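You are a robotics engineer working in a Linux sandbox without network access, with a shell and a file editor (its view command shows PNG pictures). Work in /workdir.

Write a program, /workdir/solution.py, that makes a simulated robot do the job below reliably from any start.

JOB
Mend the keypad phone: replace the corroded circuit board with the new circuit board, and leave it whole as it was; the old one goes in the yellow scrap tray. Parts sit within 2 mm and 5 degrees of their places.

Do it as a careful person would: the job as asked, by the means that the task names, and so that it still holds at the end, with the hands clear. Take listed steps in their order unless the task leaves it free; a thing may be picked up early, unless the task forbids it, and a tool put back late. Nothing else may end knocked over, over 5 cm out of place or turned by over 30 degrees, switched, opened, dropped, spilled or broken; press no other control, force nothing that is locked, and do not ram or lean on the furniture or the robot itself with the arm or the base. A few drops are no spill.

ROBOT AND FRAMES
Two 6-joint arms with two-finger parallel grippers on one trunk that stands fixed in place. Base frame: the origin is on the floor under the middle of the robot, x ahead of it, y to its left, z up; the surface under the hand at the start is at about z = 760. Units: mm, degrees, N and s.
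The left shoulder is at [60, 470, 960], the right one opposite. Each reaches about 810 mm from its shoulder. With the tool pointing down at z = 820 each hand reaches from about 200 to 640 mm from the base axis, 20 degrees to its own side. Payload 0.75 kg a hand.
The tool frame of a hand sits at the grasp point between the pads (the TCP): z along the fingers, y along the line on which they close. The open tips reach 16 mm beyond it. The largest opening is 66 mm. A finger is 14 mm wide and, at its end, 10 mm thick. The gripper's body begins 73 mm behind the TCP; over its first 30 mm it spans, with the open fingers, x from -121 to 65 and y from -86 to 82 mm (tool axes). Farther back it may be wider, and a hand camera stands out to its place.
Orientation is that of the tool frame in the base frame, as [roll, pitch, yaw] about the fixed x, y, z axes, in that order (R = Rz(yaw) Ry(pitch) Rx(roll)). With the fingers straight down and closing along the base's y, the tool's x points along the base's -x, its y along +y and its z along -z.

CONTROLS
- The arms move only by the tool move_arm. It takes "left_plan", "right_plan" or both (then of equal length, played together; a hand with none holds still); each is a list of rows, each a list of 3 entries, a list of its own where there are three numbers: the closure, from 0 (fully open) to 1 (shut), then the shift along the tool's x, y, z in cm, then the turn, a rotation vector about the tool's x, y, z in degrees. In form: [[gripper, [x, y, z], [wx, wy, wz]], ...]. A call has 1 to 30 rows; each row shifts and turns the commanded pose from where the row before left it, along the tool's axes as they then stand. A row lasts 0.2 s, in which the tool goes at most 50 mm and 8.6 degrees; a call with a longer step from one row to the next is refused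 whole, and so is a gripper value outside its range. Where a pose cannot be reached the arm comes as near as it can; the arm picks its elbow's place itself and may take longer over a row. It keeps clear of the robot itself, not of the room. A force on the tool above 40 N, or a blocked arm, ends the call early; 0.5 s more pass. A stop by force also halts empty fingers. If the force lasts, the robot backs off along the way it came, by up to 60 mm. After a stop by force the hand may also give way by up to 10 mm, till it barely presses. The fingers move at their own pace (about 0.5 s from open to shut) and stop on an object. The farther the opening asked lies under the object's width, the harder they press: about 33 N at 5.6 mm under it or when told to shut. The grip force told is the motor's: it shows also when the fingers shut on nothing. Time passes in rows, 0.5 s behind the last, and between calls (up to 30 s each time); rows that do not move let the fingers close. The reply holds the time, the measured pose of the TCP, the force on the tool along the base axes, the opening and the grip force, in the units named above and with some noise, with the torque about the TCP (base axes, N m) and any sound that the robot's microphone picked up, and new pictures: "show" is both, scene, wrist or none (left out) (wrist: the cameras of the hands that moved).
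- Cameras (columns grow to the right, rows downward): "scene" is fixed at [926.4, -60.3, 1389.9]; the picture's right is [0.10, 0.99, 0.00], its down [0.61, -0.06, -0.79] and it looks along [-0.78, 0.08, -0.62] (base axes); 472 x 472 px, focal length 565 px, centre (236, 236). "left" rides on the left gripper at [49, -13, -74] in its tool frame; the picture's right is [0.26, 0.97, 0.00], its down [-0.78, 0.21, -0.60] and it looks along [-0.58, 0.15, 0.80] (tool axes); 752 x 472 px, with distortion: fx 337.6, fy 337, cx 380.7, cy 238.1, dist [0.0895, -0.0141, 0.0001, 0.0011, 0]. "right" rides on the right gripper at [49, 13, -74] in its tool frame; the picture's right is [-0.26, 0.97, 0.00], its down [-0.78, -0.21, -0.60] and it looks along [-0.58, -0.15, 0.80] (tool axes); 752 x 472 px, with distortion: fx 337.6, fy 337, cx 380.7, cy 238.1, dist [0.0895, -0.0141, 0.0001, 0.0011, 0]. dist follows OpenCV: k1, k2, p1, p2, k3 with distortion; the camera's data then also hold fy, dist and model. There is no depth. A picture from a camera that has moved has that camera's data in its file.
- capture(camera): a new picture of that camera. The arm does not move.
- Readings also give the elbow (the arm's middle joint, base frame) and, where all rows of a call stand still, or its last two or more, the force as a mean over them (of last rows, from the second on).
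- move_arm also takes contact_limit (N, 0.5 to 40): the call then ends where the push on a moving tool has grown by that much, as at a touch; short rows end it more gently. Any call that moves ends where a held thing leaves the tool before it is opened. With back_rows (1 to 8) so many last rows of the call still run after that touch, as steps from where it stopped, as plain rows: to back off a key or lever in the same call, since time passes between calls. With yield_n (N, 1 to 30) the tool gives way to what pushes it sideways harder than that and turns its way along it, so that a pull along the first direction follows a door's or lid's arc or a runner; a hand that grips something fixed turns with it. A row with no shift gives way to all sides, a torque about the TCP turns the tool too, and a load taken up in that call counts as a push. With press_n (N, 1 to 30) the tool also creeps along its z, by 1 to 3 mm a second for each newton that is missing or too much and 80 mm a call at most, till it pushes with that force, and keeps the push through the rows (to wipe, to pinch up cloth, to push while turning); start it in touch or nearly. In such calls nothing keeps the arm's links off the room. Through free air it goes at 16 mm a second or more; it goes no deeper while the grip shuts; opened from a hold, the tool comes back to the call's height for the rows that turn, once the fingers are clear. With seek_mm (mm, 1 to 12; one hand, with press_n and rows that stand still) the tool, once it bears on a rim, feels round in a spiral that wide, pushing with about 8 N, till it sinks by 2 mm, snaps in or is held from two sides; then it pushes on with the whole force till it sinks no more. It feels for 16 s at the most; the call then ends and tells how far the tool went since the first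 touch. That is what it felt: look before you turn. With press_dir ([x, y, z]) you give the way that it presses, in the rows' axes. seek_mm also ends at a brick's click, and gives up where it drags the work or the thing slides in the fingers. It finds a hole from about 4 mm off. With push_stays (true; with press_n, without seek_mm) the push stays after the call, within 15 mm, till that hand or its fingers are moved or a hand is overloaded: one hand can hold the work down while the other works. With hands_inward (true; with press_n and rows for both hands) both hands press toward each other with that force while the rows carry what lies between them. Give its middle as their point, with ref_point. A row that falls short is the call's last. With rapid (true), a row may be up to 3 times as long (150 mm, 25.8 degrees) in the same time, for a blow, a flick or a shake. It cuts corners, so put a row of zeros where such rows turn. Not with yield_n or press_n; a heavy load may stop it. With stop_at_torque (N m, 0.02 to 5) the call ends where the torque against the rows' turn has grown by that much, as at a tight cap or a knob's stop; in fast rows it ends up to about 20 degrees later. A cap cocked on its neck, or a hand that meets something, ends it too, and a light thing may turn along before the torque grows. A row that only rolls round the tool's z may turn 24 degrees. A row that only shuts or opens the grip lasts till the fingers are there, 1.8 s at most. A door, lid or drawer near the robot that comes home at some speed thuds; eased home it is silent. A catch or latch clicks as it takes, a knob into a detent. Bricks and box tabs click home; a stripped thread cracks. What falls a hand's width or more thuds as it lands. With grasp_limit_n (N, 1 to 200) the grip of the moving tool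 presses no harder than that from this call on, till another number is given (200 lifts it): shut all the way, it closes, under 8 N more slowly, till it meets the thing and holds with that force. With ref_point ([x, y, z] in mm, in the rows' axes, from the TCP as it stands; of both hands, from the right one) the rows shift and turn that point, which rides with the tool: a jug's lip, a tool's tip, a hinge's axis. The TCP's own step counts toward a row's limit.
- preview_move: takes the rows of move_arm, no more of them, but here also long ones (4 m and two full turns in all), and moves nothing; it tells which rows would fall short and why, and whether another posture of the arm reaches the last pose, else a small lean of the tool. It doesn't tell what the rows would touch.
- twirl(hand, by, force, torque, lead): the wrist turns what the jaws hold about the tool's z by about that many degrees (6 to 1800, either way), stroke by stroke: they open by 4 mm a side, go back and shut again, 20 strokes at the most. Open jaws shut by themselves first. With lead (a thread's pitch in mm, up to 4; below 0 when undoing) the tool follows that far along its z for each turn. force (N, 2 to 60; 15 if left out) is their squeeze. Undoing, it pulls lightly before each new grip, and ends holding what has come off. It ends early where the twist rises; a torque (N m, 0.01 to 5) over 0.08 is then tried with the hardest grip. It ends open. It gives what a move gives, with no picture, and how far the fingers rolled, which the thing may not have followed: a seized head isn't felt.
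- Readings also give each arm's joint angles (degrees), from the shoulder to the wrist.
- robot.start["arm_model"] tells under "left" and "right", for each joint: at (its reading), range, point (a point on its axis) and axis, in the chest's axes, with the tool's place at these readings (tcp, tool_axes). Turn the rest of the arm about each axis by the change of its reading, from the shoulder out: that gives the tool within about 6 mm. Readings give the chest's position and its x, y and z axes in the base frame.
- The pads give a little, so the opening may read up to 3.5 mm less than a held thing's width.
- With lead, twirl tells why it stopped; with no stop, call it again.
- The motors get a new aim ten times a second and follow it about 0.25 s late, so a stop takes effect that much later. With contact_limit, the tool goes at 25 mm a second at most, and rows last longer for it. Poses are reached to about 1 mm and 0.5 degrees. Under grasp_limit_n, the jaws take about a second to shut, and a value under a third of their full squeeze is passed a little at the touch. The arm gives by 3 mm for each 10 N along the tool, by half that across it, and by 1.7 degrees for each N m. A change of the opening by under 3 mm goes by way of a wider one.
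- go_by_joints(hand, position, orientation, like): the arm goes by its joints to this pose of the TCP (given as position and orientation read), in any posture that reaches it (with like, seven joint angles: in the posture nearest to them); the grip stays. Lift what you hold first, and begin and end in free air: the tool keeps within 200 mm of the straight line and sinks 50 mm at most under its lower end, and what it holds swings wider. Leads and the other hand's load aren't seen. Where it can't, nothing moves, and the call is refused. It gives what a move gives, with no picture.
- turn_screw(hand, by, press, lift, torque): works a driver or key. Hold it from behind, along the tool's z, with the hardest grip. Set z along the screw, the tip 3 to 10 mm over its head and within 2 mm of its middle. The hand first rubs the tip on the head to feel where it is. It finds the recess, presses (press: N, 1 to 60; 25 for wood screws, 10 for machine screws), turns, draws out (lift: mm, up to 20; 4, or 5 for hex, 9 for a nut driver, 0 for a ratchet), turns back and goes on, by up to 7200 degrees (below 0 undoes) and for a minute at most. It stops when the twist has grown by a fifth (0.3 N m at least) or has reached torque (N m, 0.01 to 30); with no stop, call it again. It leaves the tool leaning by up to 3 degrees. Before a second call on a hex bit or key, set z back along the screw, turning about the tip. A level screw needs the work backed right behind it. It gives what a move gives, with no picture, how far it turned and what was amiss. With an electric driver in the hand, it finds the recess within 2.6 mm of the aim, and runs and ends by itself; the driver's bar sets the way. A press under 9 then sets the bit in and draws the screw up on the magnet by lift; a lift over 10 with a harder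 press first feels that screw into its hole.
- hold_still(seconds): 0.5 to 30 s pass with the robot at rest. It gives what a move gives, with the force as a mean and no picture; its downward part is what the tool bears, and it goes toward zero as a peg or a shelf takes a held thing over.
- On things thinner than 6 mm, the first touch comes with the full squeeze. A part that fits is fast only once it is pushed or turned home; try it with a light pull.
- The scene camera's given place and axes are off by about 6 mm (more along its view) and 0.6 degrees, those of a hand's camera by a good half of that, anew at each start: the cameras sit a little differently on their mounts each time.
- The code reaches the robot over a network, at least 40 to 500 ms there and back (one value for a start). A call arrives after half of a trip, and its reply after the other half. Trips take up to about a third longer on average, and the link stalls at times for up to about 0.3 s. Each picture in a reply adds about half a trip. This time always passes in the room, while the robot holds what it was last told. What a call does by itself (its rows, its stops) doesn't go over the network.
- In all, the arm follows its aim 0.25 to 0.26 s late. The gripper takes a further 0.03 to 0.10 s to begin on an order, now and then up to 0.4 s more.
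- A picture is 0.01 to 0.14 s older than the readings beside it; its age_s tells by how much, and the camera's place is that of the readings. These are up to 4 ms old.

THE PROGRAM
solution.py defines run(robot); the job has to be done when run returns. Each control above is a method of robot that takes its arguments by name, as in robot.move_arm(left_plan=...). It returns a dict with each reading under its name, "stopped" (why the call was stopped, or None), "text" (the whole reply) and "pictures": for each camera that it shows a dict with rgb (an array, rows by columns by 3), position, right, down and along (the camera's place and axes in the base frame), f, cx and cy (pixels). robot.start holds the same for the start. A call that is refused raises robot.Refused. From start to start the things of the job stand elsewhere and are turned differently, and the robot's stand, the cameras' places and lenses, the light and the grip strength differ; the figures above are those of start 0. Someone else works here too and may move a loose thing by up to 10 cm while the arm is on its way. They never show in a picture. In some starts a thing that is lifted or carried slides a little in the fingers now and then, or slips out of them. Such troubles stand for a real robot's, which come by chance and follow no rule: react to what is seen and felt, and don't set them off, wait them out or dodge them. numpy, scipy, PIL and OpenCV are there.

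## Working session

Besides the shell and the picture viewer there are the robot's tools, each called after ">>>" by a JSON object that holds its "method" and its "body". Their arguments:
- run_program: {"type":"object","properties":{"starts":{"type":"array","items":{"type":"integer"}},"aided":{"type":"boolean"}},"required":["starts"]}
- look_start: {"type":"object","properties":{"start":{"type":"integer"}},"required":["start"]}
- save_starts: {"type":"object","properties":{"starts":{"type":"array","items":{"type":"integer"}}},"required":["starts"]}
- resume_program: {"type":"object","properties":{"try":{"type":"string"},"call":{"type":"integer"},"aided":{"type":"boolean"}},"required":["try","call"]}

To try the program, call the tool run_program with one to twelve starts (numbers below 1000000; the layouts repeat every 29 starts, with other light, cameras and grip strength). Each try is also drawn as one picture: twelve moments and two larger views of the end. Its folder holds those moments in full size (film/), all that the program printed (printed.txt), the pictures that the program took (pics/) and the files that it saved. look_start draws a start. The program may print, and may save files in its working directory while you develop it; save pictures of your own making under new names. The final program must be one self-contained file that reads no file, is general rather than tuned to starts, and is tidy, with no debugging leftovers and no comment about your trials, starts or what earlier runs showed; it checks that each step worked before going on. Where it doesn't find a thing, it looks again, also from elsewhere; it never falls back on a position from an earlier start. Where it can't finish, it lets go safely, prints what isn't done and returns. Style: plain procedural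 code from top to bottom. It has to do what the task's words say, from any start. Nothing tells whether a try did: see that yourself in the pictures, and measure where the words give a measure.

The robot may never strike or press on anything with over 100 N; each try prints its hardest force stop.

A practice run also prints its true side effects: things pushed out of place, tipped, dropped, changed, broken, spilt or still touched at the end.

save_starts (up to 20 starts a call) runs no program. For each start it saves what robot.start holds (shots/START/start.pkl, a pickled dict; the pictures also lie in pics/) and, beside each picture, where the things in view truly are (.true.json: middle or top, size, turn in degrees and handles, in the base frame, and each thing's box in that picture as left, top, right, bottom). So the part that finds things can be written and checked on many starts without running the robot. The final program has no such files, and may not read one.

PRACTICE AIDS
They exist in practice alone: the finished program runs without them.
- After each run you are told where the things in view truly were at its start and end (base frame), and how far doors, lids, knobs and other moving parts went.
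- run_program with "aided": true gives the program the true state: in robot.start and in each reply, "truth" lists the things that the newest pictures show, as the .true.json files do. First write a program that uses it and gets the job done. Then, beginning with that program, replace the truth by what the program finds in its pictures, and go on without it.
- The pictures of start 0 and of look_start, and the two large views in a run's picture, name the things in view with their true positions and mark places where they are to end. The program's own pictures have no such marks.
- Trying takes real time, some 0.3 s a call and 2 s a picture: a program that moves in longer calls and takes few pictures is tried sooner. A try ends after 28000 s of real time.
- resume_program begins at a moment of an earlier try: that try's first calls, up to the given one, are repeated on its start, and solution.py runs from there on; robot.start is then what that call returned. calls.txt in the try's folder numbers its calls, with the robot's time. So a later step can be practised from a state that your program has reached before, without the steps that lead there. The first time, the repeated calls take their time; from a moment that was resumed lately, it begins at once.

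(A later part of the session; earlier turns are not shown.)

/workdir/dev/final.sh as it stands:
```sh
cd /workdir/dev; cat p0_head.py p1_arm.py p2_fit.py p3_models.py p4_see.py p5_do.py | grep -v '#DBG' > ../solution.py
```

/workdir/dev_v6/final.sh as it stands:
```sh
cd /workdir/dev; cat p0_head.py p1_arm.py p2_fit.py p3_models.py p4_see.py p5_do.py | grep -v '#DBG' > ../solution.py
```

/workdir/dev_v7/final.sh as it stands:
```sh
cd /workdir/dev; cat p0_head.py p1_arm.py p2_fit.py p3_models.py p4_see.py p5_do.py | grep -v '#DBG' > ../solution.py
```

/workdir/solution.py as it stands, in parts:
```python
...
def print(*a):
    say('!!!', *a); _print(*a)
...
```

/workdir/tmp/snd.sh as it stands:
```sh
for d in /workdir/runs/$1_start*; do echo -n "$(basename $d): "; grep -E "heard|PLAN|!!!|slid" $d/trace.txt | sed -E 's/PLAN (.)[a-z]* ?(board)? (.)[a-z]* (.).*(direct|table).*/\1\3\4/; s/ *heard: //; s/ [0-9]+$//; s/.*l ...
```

>>> {"method": "run_program", "body": {"starts": [138,140,141,142,144,150]}}

```text
start 138: the program ran to its end; ended at 170 s after 55 calls; force stops 0; side effects: none; picture: runs/048_start138/film.png
truly, at the start (base frame, mm): new circuit board middle [453.0, 107.0, 771.0], turned -142.0 degrees; inner frame middle [450.0, -50.0, 792.0], turned -90.0 degrees; blue back cover middle [450.0, -50.0, 798.0], turned -90.0 degrees; yellow scrap tray top [450.0, -215.0, 764.0], turned -90.0 degrees; yellow scrap tray middle [450.0, -215.0, 771.0], turned -90.0 degrees; board rest middle [480.0, 134.0, 765.0], turned -89.0 degrees; keypad phone holder middle [450.0, -50.0, 774.0], turned -90.0 degrees; charging plug middle [523.0, -380.0, 763.0], turned -90.0 degrees; spare battery middle [665.0, -175.0, 763.0], turned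 -90.0 degrees; spare battery middle [665.0, -240.0, 763.0], turned -90.0 degrees; spare battery middle [665.0, -110.0, 763.0], turned -90.0 degrees; phone with a flat battery middle [650.0, -310.0, 764.0], turned 90.0 degrees; charging cable middle [491.0, -463.0, 763.0]
truly, at the end (base frame, mm): new circuit board middle [453.0, 107.0, 771.0], turned -142.0 degrees; inner frame middle [450.0, -50.0, 792.0], turned -90.0 degrees; blue back cover middle [450.0, -50.0, 799.0], turned -90.0 degrees; yellow scrap tray top [450.0, -215.0, 764.0], turned -90.0 degrees; yellow scrap tray middle [450.0, -215.0, 771.0], turned -90.0 degrees; charging plug middle [523.0, -380.0, 763.0], turned -90.0 degrees; charging cable middle [491.0, -463.0, 763.0]; board rest middle [480.0, 134.0, 765.0], turned -89.0 degrees; keypad phone holder middle [450.0, -50.0, 774.0], turned -90.0 degrees; phone with a flat battery middle [650.0, -310.0, 764.0], turned 90.0 degrees
not seated

start 140: the program ran to its end; ended at 161 s after 53 calls; force stops 0; side effects: none; picture: runs/048_start140/film.png
truly, at the start (base frame, mm): new circuit board middle [442.0, 239.0, 765.0], turned 90.0 degrees; inner frame middle [350.0, 50.0, 792.0], turned -90.0 degrees; blue back cover middle [350.0, 50.0, 798.0], turned -90.0 degrees; yellow scrap tray top [350.0, -115.0, 764.0], turned -90.0 degrees; board rest middle [432.0, 191.0, 765.0], turned -104.0 degrees; keypad phone holder middle [350.0, 50.0, 774.0], turned -90.0 degrees; yellow scrap tray middle [350.0, -115.0, 771.0], turned -90.0 degrees; charging plug middle [423.0, -280.0, 763.0], turned -90.0 degrees; spare battery middle [565.0, -10.0, 763.0], turned -90.0 degrees; phone with a flat battery middle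 [550.0, -210.0, 764.0], turned 90.0 degrees; spare battery middle [565.0, -140.0, 763.0], turned -90.0 degrees; spare battery middle [565.0, -75.0, 763.0], turned -90.0 degrees; charging cable middle [391.0, -363.0, 763.0]; rubber band middle [734.0, 245.0, 761.0]; finger cot box middle [690.0, 394.0, 778.0], turned -61.0 degrees
truly, at the end (base frame, mm): new circuit board middle [442.0, 239.0, 765.0], turned 90.0 degrees; inner frame middle [350.0, 50.0, 792.0], turned -90.0 degrees; blue back cover middle [350.0, 50.0, 799.0], turned -90.0 degrees; yellow scrap tray top [350.0, -119.0, 764.0], turned -89.0 degrees; charging cable middle [391.0, -363.0, 763.0]; board rest middle [432.0, 191.0, 765.0], turned -104.0 degrees; yellow scrap tray middle [350.0, -119.0, 771.0], turned -89.0 degrees; keypad phone holder middle [350.0, 50.0, 774.0], turned -90.0 degrees; phone with a flat battery middle [550.0, -210.0, 764.0], turned 90.0 degrees; warming plate key middle [610.0, -440.0, 788.0], slid to -0.0 (shut 0.0, open 2.0); spare battery middle [565.0, -140.0, 763.0], turned -90.0 degrees
truly, parts that move: warming plate key slides from 0 (shut) to 2 (open) mm: -0 at the start, -0 to -0 on the way, -0 at the end
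not seated

start 141: the program ran to its end; ended at 64 s after 23 calls; force stops 0; side effects: none; picture: runs/048_start141/film.png
truly, at the start (base frame, mm): new circuit board middle [385.0, 235.0, 769.0], turned 27.0 degrees; inner frame middle [400.0, 50.0, 792.0], turned -90.0 degrees; blue back cover middle [400.0, 50.0, 798.0], turned -90.0 degrees; yellow scrap tray top [400.0, -115.0, 764.0], turned -90.0 degrees; board rest middle [447.0, 185.0, 765.0], turned -119.0 degrees; keypad phone holder middle [400.0, 50.0, 774.0], turned -90.0 degrees; yellow scrap tray middle [400.0, -115.0, 771.0], turned -90.0 degrees; charging plug middle [473.0, -280.0, 763.0], turned -90.0 degrees; spare battery middle [615.0, -10.0, 763.0], turned -90.0 degrees; finger cot box middle [740.0, 394.0, 778.0], turned -61.0 degrees; charging cable middle [441.0, -363.0, 763.0]; spare battery middle [615.0, -75.0, 763.0], turned -90.0 degrees
truly, at the end (base frame, mm): new circuit board middle [385.0, 235.0, 769.0], turned 27.0 degrees; keypad phone battery middle [384.0, 50.0, 797.0], turned -90.0 degrees; inner frame middle [400.0, 50.0, 792.0], turned -90.0 degrees; blue back cover middle [401.0, 51.0, 805.0], turned -54.0 degrees; yellow scrap tray top [400.0, -115.0, 764.0], turned -90.0 degrees; charging cable middle [441.0, -363.0, 763.0]; charging plug middle [473.0, -280.0, 763.0], turned -90.0 degrees; board rest middle [447.0, 185.0, 765.0], turned -119.0 degrees; yellow scrap tray middle [400.0, -115.0, 771.0], turned -90.0 degrees; keypad phone holder middle [400.0, 50.0, 774.0], turned -90.0 degrees; bench charger middle [540.0, -510.0, 777.0], turned -90.0 degrees; phone with a flat battery middle [600.0, -210.0, 764.0], turned 90.0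 degrees
the left hand was stopped: stopped in row 9 (left hand): the held thing left the tool; the commanded pose is now the measured one

start 142: the program ran to its end; ended at 189 s after 47 calls; force stops 0; side effects: none; picture: runs/048_start142/film.png
truly, at the start (base frame, mm): new circuit board middle [435.0, 167.0, 765.0], turned -146.0 degrees; inner frame middle [350.0, 0.0, 792.0], turned -90.0 degrees; blue back cover middle [350.0, 0.0, 798.0], turned -90.0 degrees; yellow scrap tray top [350.0, -165.0, 764.0], turned -90.0 degrees; board rest middle [350.0, 145.0, 765.0], turned -90.0 degrees; keypad phone holder middle [350.0, 0.0, 774.0], turned -90.0 degrees; yellow scrap tray middle [350.0, -165.0, 771.0], turned -90.0 degrees; charging plug middle [423.0, -330.0, 763.0], turned -90.0 degrees; spare battery middle [565.0, -60.0, 763.0], turned -90.0 degrees; spare battery middle [565.0, -125.0, 763.0], turned -90.0 degrees; spare battery middle [565.0, -190.0, 763.0], turned -90.0 degrees; phone with a flat battery middle [550.0, -260.0, 764.0], turned 90.0 degrees; charging cable middle [391.0, -413.0, 763.0]
truly, at the end (base frame, mm): new circuit board middle [435.0, 167.0, 765.0], turned -146.0 degrees; keypad phone battery middle [334.0, 0.0, 797.0], turned -90.0 degrees; inner frame middle [350.0, 0.0, 792.0], turned -90.0 degrees; blue back cover middle [352.0, -264.0, 765.0], turned -90.0 degrees; yellow scrap tray top [350.0, -165.0, 764.0], turned -90.0 degrees; charging cable middle [391.0, -413.0, 763.0]; charging plug middle [423.0, -330.0, 763.0], turned -90.0 degrees; yellow scrap tray middle [350.0, -165.0, 771.0], turned -90.0 degrees; board rest middle [350.0, 145.0, 765.0], turned -90.0 degrees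; phone with a flat battery middle [550.0, -260.0, 764.0], turned 90.0 degrees; bench charger middle [490.0, -560.0, 777.0], turned -90.0 degrees; spare battery middle [565.0, -190.0, 763.0], turned -90.0 degrees; keypad phone holder middle [350.0, 0.0, 774.0], turned -90.0 degrees; warming plate key middle [610.0, -490.0, 788.0], slid to -0.0 (shut 0.0, open 2.0); spare battery middle [565.0, -125.0, 763.0], turned -90.0 degrees
truly, parts that move: warming plate key slides from 0 (shut) to 2 (open) mm: -0 at the start, -0 to -0 on the way, -0 at the end
not seated

start 144: the program ran to its end; ended at 180 s after 55 calls; force stops 0; side effects: none; picture: runs/048_start144/film.png
truly, at the start (base frame, mm): new circuit board middle [333.0, 112.0, 772.0], turned -141.0 degrees; inner frame middle [350.0, -50.0, 792.0], turned -90.0 degrees; blue back cover middle [350.0, -50.0, 798.0], turned -90.0 degrees; yellow scrap tray top [350.0, -215.0, 764.0], turned -90.0 degrees; board rest middle [291.0, 95.0, 765.0], turned -59.0 degrees; keypad phone holder middle [350.0, -50.0, 774.0], turned -90.0 degrees; yellow scrap tray middle [350.0, -215.0, 771.0], turned -90.0 degrees; charging plug middle [423.0, -380.0, 763.0], turned -90.0 degrees; spare battery middle [565.0, -175.0, 763.0], turned -90.0 degrees; spare battery middle [565.0, -240.0, 763.0], turned -90.0 degrees; spare battery middle [565.0, -110.0, 763.0], turned -90.0 degrees; phone with a flat battery middle [550.0, -310.0, 764.0], turned 90.0 degrees; charging cable middle [391.0, -463.0, 763.0]
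truly, at the end (base frame, mm): new circuit board middle [333.0, 112.0, 772.0], turned -141.0 degrees; inner frame middle [350.0, -50.0, 792.0], turned -90.0 degrees; blue back cover middle [350.0, -50.0, 799.0], turned -90.0 degrees; yellow scrap tray top [350.0, -215.0, 764.0], turned -90.0 degrees; yellow scrap tray middle [350.0, -215.0, 771.0], turned -90.0 degrees; charging plug middle [423.0, -380.0, 763.0], turned -90.0 degrees; charging cable middle [391.0, -463.0, 763.0]; board rest middle [291.0, 95.0, 765.0], turned -59.0 degrees; phone with a flat battery middle [550.0, -310.0, 764.0], turned 90.0 degrees; keypad phone holder middle [350.0, -50.0, 774.0], turned -90.0 degrees; spare battery middle [565.0, -240.0, 763.0], turned -90.0 degrees; spare battery middle [565.0, -175.0, 763.0], turned -90.0 degrees; bench charger middle [490.0, -610.0, 777.0], turned -90.0 degrees; spare battery middle [565.0, -110.0, 763.0], turned -90.0 degrees; warming plate key middle [610.0, -540.0, 788.0], slid to -0.0 (shut 0.0, open 2.0)
truly, parts that move: warming plate key slides from 0 (shut) to 2 (open) mm: -0 at the start, -0 to -0 on the way, -0 at the end
not seated

start 150: the program ran to its end; ended at 149 s after 49 calls; force stops 0; side effects: none; picture: runs/048_start150/film.png
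truly, at the start (base frame, mm): new circuit board middle [472.0, 174.0, 768.0], turned 139.0 degrees; inner frame middle [450.0, -50.0, 792.0], turned -90.0 degrees; blue back cover middle [450.0, -50.0, 798.0], turned -90.0 degrees; yellow scrap tray top [450.0, -215.0, 764.0], turned -90.0 degrees; board rest middle [425.0, 102.0, 765.0], turned -73.0 degrees; keypad phone holder middle [450.0, -50.0, 774.0], turned -90.0 degrees; yellow scrap tray middle [450.0, -215.0, 771.0], turned -90.0 degrees
truly, at the end (base frame, mm): new circuit board middle [472.0, 174.0, 768.0], turned 139.0 degrees; inner frame middle [450.0, -50.0, 792.0], turned -90.0 degrees; blue back cover middle [450.0, -50.0, 799.0], turned -90.0 degrees; yellow scrap tray top [450.0, -215.0, 764.0], turned -90.0 degrees; yellow scrap tray middle [450.0, -215.0, 771.0], turned -90.0 degrees; charging plug middle [523.0, -380.0, 763.0], turned -90.0 degrees; charging cable middle [491.0, -463.0, 763.0]; board rest middle [425.0, 102.0, 765.0], turned -73.0 degrees; keypad phone holder middle [450.0, -50.0, 774.0], turned -90.0 degrees; phone with a flat battery middle [650.0, -310.0, 764.0], turned 90.0 degrees
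not seated
```

```bash
cd /workdir; sh dev/final.sh; for s in 138 140 142 144 150; do echo == $s; grep -E "touch|slid|PLAN|grip|!!!|find" runs/048_start$s/trace.txt | sed -E 's/( +(cov|tra|hol|res) [0-9.]+\/-?[0-9.]+)+//' | cut -c1-190; done
```

```text
== 138
find holder False  hol m1.15 0.94/0.74 [446.5 -58.3 765.4  -0.7   0.7   0.2]
find tray False  tra m1.12 0.89/0.77 [ 445.3 -221.4  759.4   -2.     0.5 -179.5]
  6   51 r grip   [445.3 -56.  811.6  -0.1   0.1   0. ] F [1. 1. 0.] o 52.4   
find cover [ 441.  -139.3]  cov m1.12 0.89/0.74 [ 440.8 -140.3  763.8    0.1    0.5   -0.8]
PLAN cover seat right -18 0 direct 41.8 short 18.2
 14   90 r touch  [ 449.1 -135.2  825.7    0.1   -0.3   40.8] F [1. 1. 0.] o 65.4 [ 440.3 -140.5  761.7   -0.9   -0.3   -0.5] shift [-80.    0.6   0. ]
 15   97 r touch  [ 1.2  0.5 -3.3  0.1 -0.4 -0.1] F [0. 0. 4.] o 19.8 stopped in row 10   
 16  103 r slid   [ 1.6  1.2 -2.4 -0.2 -1.2 -0.2] F [3. 2. 6.] o 19.6   
PLAN cover seat right -18 0 direct 0.0 short 0.0
 19  116 r touch  [ 387.2 -132.1  824.6    0.1   -0.3   45.9] F [1. 1. 1.] o 63.9 [ 379.1 -137.2  761.4    0.2   -0.7   -0.5] shift [-19.7  -3.3   0. ]
 20  122 r touch  [ 1.2  0.5 -2.4  0.  -0.5 -0.1] F [0. 0. 4.] o 19.6 stopped in row 10   
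 21  126 r slid   [ 0.9 -0.9 -2.1 -0.2 -1.  -0.1] F [2. 0. 6.] o 19.6   
PLAN cover seat right -18 0 direct 0.0 short 0.0
 25  137 r grip   [ 349.4 -138.6  780.1    0.1    0.    -0.6] F [1. 1. 0.] o 52.4   
!!! not seated
== 140
find holder False  hol m1.21 0.97/0.82 [353.1  49.6 762.6  -0.    0.6  -0.5]
find tray False  tra m1.17 0.93/0.81 [ 352.2 -115.7  759.9   -0.6    2.    -0.8]
  8   48 l grip   [350.   50.  811.5   0.3   0.1  -0.6] F [ 0. -2.  0.] o 52.5   
find cover [335.2 -32.7]  cov m1.18 0.94/0.84 [335.  -33.3 760.3  -0.4  -1.1   2.9]
PLAN cover seat left -18 0 direct 18.2 short 8.2
 19  102 r touch  [341.2 -27.  825.1   0.1   0.1  58. ] F [-1. -2. -1.] o 65.9 [334.8 -32.2 762.    0.2  -0.7   2.8] shift [-64.9  -3.2   0. ]
 20  108 r touch  [-1.5 -1.6 -3.1 -0.1  0.5  0. ] F [1. 2. 0.] o 20.1 stopped in row 8 (  
 21  113 r slid   [-1.8  1.1 -3.2 -0.4 -0.3  0. ] F [ 1. -2.  5.] o 20.1   
PLAN cover seat left -18 0 direct 1.4 short 0.0
 25  131 l grip   [267.4 -39.8 781.   -0.6   0.4   0.9] F [0. 1. 0.] o 52.5   
!!! not seated
== 142
find holder False  hol m1.25 0.98/0.91 [353.4   7.  763.2  -0.5   0.2  -0.4]
find tray False  tra m1.16 0.95/0.74 [ 353.3 -158.2  759.4    1.2    3.1  179.2]
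  6   55 r grip   [350.5   5.  813.8   0.1   0.1  -0.4] F [1. 0. 0.] o 52.5   
find cover [359.2 -78.1]  cov m1.15 0.91/0.79 [357.5 -79.2 765.6   0.3   1.2  -2.2]
PLAN cover seat right -18 0 direct 42.8 short 18.6
 14   98 r touch  [361.3 -71.4 822.7   0.    0.3  52.8] F [ 0.  0. -1.] o 66.0 [356.5 -77.2 764.    0.1   0.4  -2.1] shift [89.9 -3.2  0. ]
 15  104 r touch  [ 0.3 -1.4 -4.4 -0.2  0.   0.1] F [0. 0. 4.] o 19.9 stopped in row 9 (  
 16  111 r slid   [ 4.6  2.  -4.9  0.4 -0.4  0.3] F [-1.  2.  9.] o 19.6   
PLAN cover seat right 0 0 table 4.9 short 0.0
 22  156 r grip   [439.9 -73.1 778.7  -0.3   0.7  -1.2] F [1. 1. 0.] o 52.8   
!!! not seated
== 144
find holder False  hol m1.20 0.94/0.89 [344.7 -54.3 762.3  -0.9   0.3   0. ]
find tray False  tra m1.13 0.93/0.70 [ 343.7 -220.   759.2    1.2    3.5  179.7]
  6   53 r grip   [343.1 -56.3 813.4   0.    0.2   0. ] F [1. 2. 0.] o 52.6   
find cover [ 328.6 -138. ]  cov m1.16 0.92/0.82 [ 327.4 -140.5  768.4   -1.2    1.    -4.8]
PLAN cover seat right -18 0 direct 44.8 short 19.4
 14   96 r touch  [ 334.1 -131.4  824.1    0.3    0.    51.1] F [1. 2. 0.] o 66.0 [ 328.3 -138.2  762.2   -0.4    0.5   -4.8] shift [-70.   -0.3   0. ]
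 15  102 r touch  [ 1.5 -1.3 -3.   0.2 -0.4  0.1] F [0. 0. 5.] o 19.4 stopped in row 9 (  
 16  107 r slid   [ 1.8  2.8 -2.9  0.  -1.2  0.1] F [1. 0. 4.] o 19.6   
PLAN cover seat right -18 0 direct 0.0 short 0.0
 19  122 r touch  [ 282.7 -130.3  826.1    0.1   -0.5   56.5] F [ 0. -1.  0.] o 63.9 [ 279.  -136.1  760.7    0.1   -0.3   -5.2] shift [-19.9  -1.7   0. ]
 20  129 r touch  [ 1.9  0.  -1.2 -0.1 -0.5  0.3] F [ 0. -2.  0.] o 19.3 stopped in row 10   
 21  132 r slid   [ 3.   1.1 -1.8 -0.1 -1.4 -0.1] F [2. 0. 6.] o 19.8   
PLAN cover seat right -18 0 direct 0.0 short 0.0
 26  147 r grip   [ 247.  -134.8  779.6    0.     0.3   -5.7] F [0. 0. 0.] o 52.5   
!!! not seated
== 150
find holder False  hol m1.19 0.97/0.77 [446.  -44.5 761.6   0.8   0.7  -0.3]
find tray False  tra m1.18 0.95/0.78 [ 452.8 -210.6  765.9   -0.1    1.4   -0.4]
  6   49 r grip   [443.6 -44.5 813.5   0.   -0.1  -0.6] F [5. 6. 3.] o 52.5   
find cover [ 427. -130.]  cov m1.17 0.93/0.82 [ 424.5 -131.2  767.5    1.7    2.3    5. ]
PLAN cover seat right -18 0 direct 41.9 short 18.2
 14   88 r touch  [ 432.6 -124.6  825.8   -0.1    0.    41.4] F [-2. -2.  0.] o 65.4 [ 426.2 -130.1  761.6    0.1   -0.5    4.5] shift [-70.    0.7   0. ]
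 15   93 r touch  [ 2.  -0.1 -3.  -0.3 -0.5  0.2] F [-2. -2.  1.] o 19.2 stopped in row 9 (  
 16   99 r slid   [ 1.5 -0.6 -2.5  0.1 -1.2  0. ] F [3. 1. 4.] o 19.8   
PLAN cover seat right -18 0 direct 0.0 short 0.0
 20  114 r grip   [ 359.  -133.3  780.5   -0.7    0.4    3.7] F [0. 0. 0.] o 52.6   
!!! not seated
```

```bash
cd /workdir; rm -rf dev_v8; cp -r dev dev_v8; sh dev/final.sh; cp solution.py final_v3.py; wc -l solution.py; grep -nE "DBG|say\(|note\(|FITS|open\(|pickle|truth|start [0-9]" solution.py; awk 'length>130{print FILENAME": "FNR": "length}' solution.py; python - <<'E'
import ast,collections
src=open('/workdir/solution.py').read(); t=ast.parse(src)
names=collections.Counter(n.id for n in ast.walk(t) if isinstance(n,ast.Name) and isinstance(n.ctx,ast.Load))
for n in t.body:
    if isinstance(n,ast.FunctionDef):
        if not names[n.name]: print('unused function',n.name)
        loads={m.id for m in ast.walk(n) if isinstance(m,ast.Name) and isinstance(m.ctx,ast.Load)}
        for m in ast.walk(n):
            if isinstance(m,ast.Name) and isinstance(m.ctx,ast.Store) and m.id not in loads and m.id!='_': print('unused',n.name,m.id)
        for a in n.args.args:
            if a.arg not in loads: print('unused arg',n.name,a.arg)
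    if isinstance(n,ast.Assign):
        for m in ast.walk(n.targets[0]):
            if isinstance(m,ast.Name) and not names[m.id]: print('unused const',m.id)
    if isinstance(n,(ast.Import,ast.ImportFrom)):
        for a in n.names:
            if not names[a.asname or a.name]: print('unused import',a.name)
E
cat dev/p2_fit.py
```

```text
1457 solution.py
96:    """An arm's model and state: joint readings q, their aims and their offset from the truth, and what it holds."""
unused function run


# ---------------------------------------------------------------- fitting solids to a picture's edges

COLOURS = dict(table=(138, 88, 80), plate=(190, 190, 190), plate_side=(125, 120, 118), blue=(95, 118, 168),
               blue_side=(65, 78, 114), dark=(62, 60, 58), grey=(128, 128, 126), grey_side=(70, 70, 70), black=(25, 25, 28),
               green=(75, 155, 95), white=(238, 238, 234), steel=(185, 185, 188), sky=(120, 175, 235), yellow=(225, 185, 50),
               red=(242, 125, 112), mould=(175, 192, 155), hidden=(0, 0, 0))
PAINT = {name: k for k, name in enumerate(COLOURS)}
RGB = np.array(list(COLOURS.values()), float)
CHANNELS = np.array([[0.58, 0.58, 0.58], [1.6, -1.6, 0], [-0.9, -0.9, 1.8]])   # brightness, red to green, yellow to blue


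def rect(x0, x1, y0, y1, radius=0.0):
    centres = [(x1 - radius, y0 + radius), (x1 - radius, y1 - radius), (x0 + radius, y1 - radius), (x0 + radius, y0 + radius)]
    if not radius:
        return np.array(centres, float)
    arcs = np.radians(90 * np.arange(-1, 3)[:, None] + np.linspace(0, 90, 5))
    return np.vstack([np.c_[x + radius * np.cos(a), y + radius * np.sin(a)] for (x, y), a in zip(centres, arcs)])


def disc(x, y, radius):
    angles = np.arange(10) * np.pi / 5
    return np.c_[x + radius * np.cos(angles), y + radius * np.sin(angles)]


def edge(a, b, spacing=2.5):
    """Points along a line, each with the line's direction."""
    count = max(1, round(norm(b - a) / spacing))
    return np.c_[a + np.outer((np.arange(count) + 0.5) / count, b - a), np.tile((b - a) / norm(b - a), (count, 1))]


def prism(outline, z0, z1, top, side=None, edges=True):
    """A convex solid: its planes, their paints and points on its edges."""
    ends = np.roll(outline, -1, 0)
    normals = (ends - outline)[:, ::-1] * [1, -1] / norm(ends - outline, axis=1)[:, None]
    walls = np.c_[normals, np.zeros(len(outline)), (normals * outline).sum(1)]
    levels = [z1, z0] if z1 - z0 > 0.5 else [z1]
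    points = np.vstack([edge(np.r_[a, z], np.r_[b, z]) for a, b in zip(outline, ends) for z in levels])
    return dict(planes=np.vstack([[0, 0, 1, z1], [0, 0, -1, -z0], walls]), edges=points if edges else points[:0],
                paints=np.array([PAINT[top]] + [PAINT[side or top]] * (len(outline) + 1)))


def fingers(gap, paint='hidden'):
    """The two fingers as solids in the tool frame."""
    solids = []
    for side in (-1, 1):
        flip, out = np.array([1, side, 1]), np.array([0, gap / 2, 0])
        tip = (np.array([[8, 0, 16.6], [8, 0.8, 16.6], [-2.15, 0.8, 16.6], [-2.15, 0, 16.6]]) + out) * flip
        root = (np.array([[17.4, 4.2, -29.7], [17.4, 21.2, -29.7], [-18.1, 21.2, -29.7], [-18.1, 4.2, -29.7]]) + out) * flip
        planes = np.unique(ConvexHull(np.vstack([tip, tip + 1.8 * (root - tip)])).equations.round(6), axis=0) * [1, 1, 1, -1]
        points = np.vstack([edge(tip[0], tip[3], 1.0), edge(tip[1], tip[1] + 0.8 * (root[1] - tip[1]), 1.4),
                            edge(tip[3], tip[3] + 1.2 * (root[3] - tip[3]), 1.4)])
        solids.append(dict(planes=planes, paints=np.full(len(planes), PAINT[paint]), edges=points))
    return solids


def project(pic, points):
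    """The pixels of points in the camera's frame."""
    x, y = points[..., 0] / points[..., 2], points[..., 1] / points[..., 2]
    k1, k2, p1, p2, k3 = pic.get('dist', np.zeros(5))
    r2 = x * x + y * y
    radial = 1 + r2 * (k1 + r2 * (k2 + r2 * k3))
    u = pic['f'] * (x * radial + 2 * p1 * x * y + p2 * (r2 + 2 * x * x)) + pic['cx'] - 0.5
    v = pic.get('fy', pic['f']) * (y * radial + p1 * (r2 + 2 * y * y) + 2 * p2 * x * y) + pic['cy'] - 0.5
    return np.stack([u, v], -1)


def rays(pic, pixels):
    """The lines of sight of pixels, at unit depth."""
    lens = np.array([[pic['f'], 0, pic['cx'] - 0.5], [0, pic.get('fy', pic['f']), pic['cy'] - 0.5], [0, 0, 1]])
    flat = cv2.undistortPoints(np.asarray(pixels, float).reshape(-1, 1, 2), lens, np.array(pic.get('dist', np.zeros(5)), float))
    return np.c_[flat.reshape(-1, 2), np.ones(len(flat))]


def cast(bodies, directions):
    """Depth and paint of the first solid that each camera ray meets."""
    depth, paint = np.full(len(directions), 1e9), np.zeros(len(directions), int)
    for solids, seen in bodies:
        origin, local = inv(seen)[:3, 3], directions @ seen[:3, :3]
        for solid in solids:
            normals = solid['planes'][:, :3]
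            rate = local @ normals.T
            rate[np.abs(rate) < 1e-9] = 1e-9
            crossing = (solid['planes'][:, 3] - normals @ origin) / rate
            entry = np.where(rate < 0, crossing, -1e9)
            near = entry.max(1)
            hit = (near < np.where(rate > 0, crossing, 1e9).min(1)) & (near > 0) & (near < depth)
            depth[hit], paint[hit] = near[hit], solid['paints'][entry[hit].argmax(1)]
    return depth, paint


def visible_edges(pic, solids, seen, front, behind):
    """Edge points that show a change of colour: place, pixel, normal and that change."""
    edges = np.vstack([solid['edges'] for solid in solids])
    points = apply(seen, edges[:, :3])
    index = np.flatnonzero((points[:, 2] > 15) & (norm(points[:, :2], axis=1) < 1.5 * points[:, 2]))
    pixels = project(pic, points[index])
    shown = ((pixels > 4) & (pixels < np.array(pic['rgb'].shape[1::-1]) - 5)).all(1)
    index, pixels = index[shown], pixels[shown]
    if len(index) == 0:
        return edges[index, :3], pixels, pixels, edges[index, :3]
    along = project(pic, points[index] + 0.1 * edges[index, 3:] @ seen[:3, :3].T) - pixels
    normals = along[:, ::-1] * [-1, 1] / (norm(along, axis=1)[:, None] + 1e-12)
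    probes = np.vstack([pixels + gap * normals for gap in (-2.2, -0.3, 0.3, 2.2)])
    directions = rays(pic, probes)
    depth, paint = cast([(solids, seen), *front], directions)
    paint[depth > 1e8] = cast(behind, directions[depth > 1e8])[1]
    depth, paint = depth.reshape(4, -1), paint.reshape(4, -1)
    change, step = (RGB[paint[3]] - RGB[paint[0]]) @ CHANNELS.T, (RGB[paint[2]] - RGB[paint[1]]) @ CHANNELS.T
    part = (step * change).sum(1) / ((change ** 2).sum(1) + 1e-9)
    keep = (np.abs(depth[1:3].min(0) - points[index, 2]) < 1.5) & (paint != PAINT['hidden']).all(0) & (np.abs(part - 1) < 0.35)
    return edges[index[keep], :3], pixels[keep], normals[keep], change[keep]


def edge_strength(pic, pixels, normals, change, span):
    """How strongly the picture changes in the expected way, in half pixels along each normal."""
    steps = np.arange(-span - 3, span + 3.01, 0.5)
    image, profile = pic['rgb'].astype(np.float32), 0
    for aside in (-1.5, 0, 1.5):
        middles = pixels + aside * normals[:, ::-1] * [1, -1]
        at = (middles[:, None] + steps[:, None] * normals[:, None]).astype(np.float32)
        profile = profile + cv2.remap(image, at[..., 0], at[..., 1], cv2.INTER_LINEAR, borderMode=cv2.BORDER_REPLICATE) / 3
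    gradient = 2 * gaussian_filter1d(profile @ CHANNELS.T, 1.6, axis=1, order=1)[:, 6:-6]
    strength = (gradient * (change / norm(change, axis=1)[:, None])[:, None]).sum(2).clip(0)
    return steps[6:-6], strength * (strength / (norm(gradient, axis=2) + 1e-6)) ** 2


def nearest_peaks(steps, strength, centre, width):
    """Along each normal, the strongest edge near the expected place, and whether there is one."""
    peak = (strength >= maximum_filter1d(strength, 3, axis=1)) & (strength > 2.0)
    peak[:, [0, -1]] = False
    score = peak * np.sqrt(strength) * np.exp(-0.5 * ((steps - centre[:, None]) / width) ** 2)
    k = score.argmax(1).clip(1, len(steps) - 2)
    a, b, c = (strength[np.arange(len(k)), k + d] for d in (-1, 0, 1))
    return steps[k] + (0.25 * (a - c) / np.minimum(a - 2 * b + c, -1e-6)).clip(-0.5, 0.5), score.max(1) > 1e-3


def fit(pic, solids, guess, spread, front=(), behind=(), pivot=np.eye(4), reaches=(24, 8, 4, 3)):
    """Fit a body's pose in the camera's frame; spread is the doubt of the guess along and about the pivot's axes."""
    random, seen, prior = np.random.default_rng(0), guess, np.array(spread, float) ** -2
    for span in reaches:
        points, pixels, normals, change = visible_edges(pic, solids, seen, front, behind)
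        if len(points) < 12:
            return dict(seen=guess, score=0.0)
        steps, strength = edge_strength(pic, pixels, normals, change, span)
        nudged = [project(pic, apply(seen @ pivot @ pose(*d) @ inv(pivot), points)) for d in 0.01 * np.eye(6)]
        jac = 100 * ((np.array(nudged) - pixels) * normals).sum(2).T
        moved, step = unpose(inv(guess @ pivot) @ seen @ pivot), np.zeros(6)
        if span > 5:
            ridges = strength.clip(0, 12) / 12 * (strength >= maximum_filter1d(strength, 5, axis=1))
            cloud = inv(np.diag(prior) + jac.T @ jac / len(jac) / (span / 2) ** 2)
            for blur in np.geomspace(span / 5, 1, 5):
                reward = np.pad((5 * blur * gaussian_filter1d(ridges, 2 * blur, axis=1)).clip(0, 1), ((0, 0), (1, 1)))
                tries = random.multivariate_normal(step, cloud, 1200)
                slots = np.rint(2 * (tries @ jac.T + span) + 1).astype(int).clip(0, len(steps) + 1)
                score = reward[np.arange(len(jac)), slots].mean(1) - 0.005 * (tries + moved) ** 2 @ prior
                best = tries[np.argsort(-score)[:30]]
                step, cloud = best.mean(0), 1.5 * np.cov(best.T) + 0.05 * cloud
        for width in (2.0, 1.5, 1.0, 1.0):
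            found, ok = nearest_peaks(steps, strength, jac @ step, width)
            weight = ok * (1 - ((found - jac @ step) / (2 * width)) ** 2).clip(0) ** 2 / 4
            information = (jac.T * weight) @ jac + np.diag(prior)
            step = np.linalg.solve(information, (jac.T * weight) @ found - prior * moved)
        seen = seen @ pivot @ pose(*step) @ inv(pivot)
    good = ok & (np.abs(found - jac @ step) < 1.2)
    return dict(seen=seen, share=good.mean(), dbg=dict(P=points, uv=pixels + normals * found[:, None], nrm=normals, good=good, ok=ok, e=found - jac @ step), score=good.sum() / (len(good) + 10))  #DBG
    return dict(seen=seen, score=good.sum() / (len(good) + 10))


def likeness(pic, thing, seen, front, behind):
    """How well the colours on and round a thing agree with the picture, and how much of it the picture shows."""
    length, width, height = thing['size']
    xs, ys = np.linspace(-1, 1, 30) * (length / 2 + 10), np.linspace(-1, 1, 18) * (width / 2 + 10)
    points = apply(seen, np.stack(np.meshgrid(xs, ys, [height]), -1).reshape(-1, 3))
    points = points[(points[:, 2] > 15) & (norm(points[:, :2], axis=1) < 1.5 * points[:, 2])]
    pixels, directions = project(pic, points).round().astype(int), points / points[:, 2:]
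    depth, paint = cast([(thing['solids'], seen), *front], directions)
    paint[depth > 1e8] = cast(behind, directions[depth > 1e8])[1]
    shown = ((pixels >= 0) & (pixels < pic['rgb'].shape[1::-1])).all(1) & (paint != PAINT['hidden'])
    if shown.sum() < 20:
        return 0.0, 0.0
    expected, found = RGB[paint[shown]] @ CHANNELS.T, pic['rgb'][pixels[shown, 1], pixels[shown, 0]] @ CHANNELS.T
    expected, found = expected - expected.mean(0), found - found.mean(0)
    return (expected * found).sum() / (norm(expected) * norm(found) + 1), shown.sum() / (len(xs) * len(ys))


def unfold(pic, camera, xs, ys, z, blind=()):
    """The picture laid out on a level plane (rows along x), and which cells it truly shows."""
    grid = np.stack(np.meshgrid(xs, ys, [z], indexing='ij'), -1)[:, :, 0]
    points = apply(inv(camera), grid)
    known = norm(points[..., :2], axis=2) < 1.4 * points[..., 2]
    points[~known] = 0, 0, 1
    pixels = project(pic, points).astype(np.float32)
    known &= ((pixels > 1) & (pixels < np.array(pic['rgb'].shape[1::-1]) - 2)).all(2)
    known[known] = cast(blind, points[known] / points[known, 2:])[0] > 1e8
    image = cv2.remap(cv2.blur(pic['rgb'], (3, 3)), pixels[..., 0], pixels[..., 1], cv2.INTER_LINEAR)
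    return image.astype(np.float32), cv2.erode(known.astype(np.uint8), np.ones((5, 5))) > 0


def likely_places(pic, camera, thing, foot, blind, near, radius, cell=2.5, count=4):
    """Places on a level plane where the picture is most like the thing seen from above."""
    extent = np.abs(np.vstack([solid['edges'] for solid in thing['solids']])).max(0)
    xs, ys = (np.arange(-int(side / cell + 4), int(side / cell + 4) + 1) * cell for side in extent[:2])
    grid = np.stack(np.meshgrid(xs / 1e4, ys / 1e4, [1.0], indexing='ij'), -1).reshape(-1, 3)
    paints = cast([(thing['solids'], pose(z=1e4, rx=180))], grid * [1, -1, 1])[1].reshape(len(xs), len(ys))
    pattern = cv2.GaussianBlur((RGB[paints] @ CHANNELS.T).astype(np.float32), (0, 0), 0.7)
    xs, ys = np.arange(120, 740, cell), np.arange(-650, 650, cell)
    image, known = unfold(pic, camera, xs, ys, foot + extent[2] / 2, blind)
    if known.sum() < 500:
        return []
    left, top, columns, rows = cv2.boundingRect(known.astype(np.uint8))
    down, across = slice(max(top - 12, 0), top + rows + 12), slice(max(left - 12, 0), left + columns + 12)
    xs, ys, image, known = xs[down], ys[across], image[down, across], known[down, across]
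    image[~known] = np.median(image[known], 0)
    image = (image @ CHANNELS.T).astype(np.float32)
    best, angle = np.zeros(known.shape), np.zeros(known.shape)
    size = int(norm(pattern.shape[:2])) // 2 * 2 + 1
    for yaw in range(0, 180, 10):
        turn = cv2.getRotationMatrix2D((pattern.shape[1] // 2, pattern.shape[0] // 2), yaw, 1)
        turn[:, 2] += size // 2 - np.array(pattern.shape[1::-1]) // 2
        kernel = cv2.warpAffine(pattern - pattern.mean((0, 1)), turn, (size, size))
        area = cv2.warpAffine(np.ones(pattern.shape[:2], np.float32), turn, (size, size))
        spread = cv2.filter2D((image ** 2).sum(2), -1, area) - (cv2.filter2D(image, -1, area) ** 2).sum(2) / area.sum()
        for half in (0, 180):
            match = sum(cv2.filter2D(image[..., k], -1, np.rot90(kernel[..., k], half // 90).copy()) for k in range(3))
            score = match / norm(kernel) / np.sqrt(spread.clip(0) + 0.1 * norm(kernel) ** 2)
            angle[score > best], best = yaw + half, np.maximum(score, best)
    if near is not None:
        best *= np.hypot(xs[:, None] - near[0, 3], ys - near[1, 3]) < radius
    rows, columns = np.nonzero((best == maximum_filter(best, 13)) & (best > 0.35))
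    order = np.argsort(-best[rows, columns])[:count]
    return [pose(xs[i], ys[j], foot, rz=angle[i, j]) for i, j in zip(rows[order], columns[order])]
```

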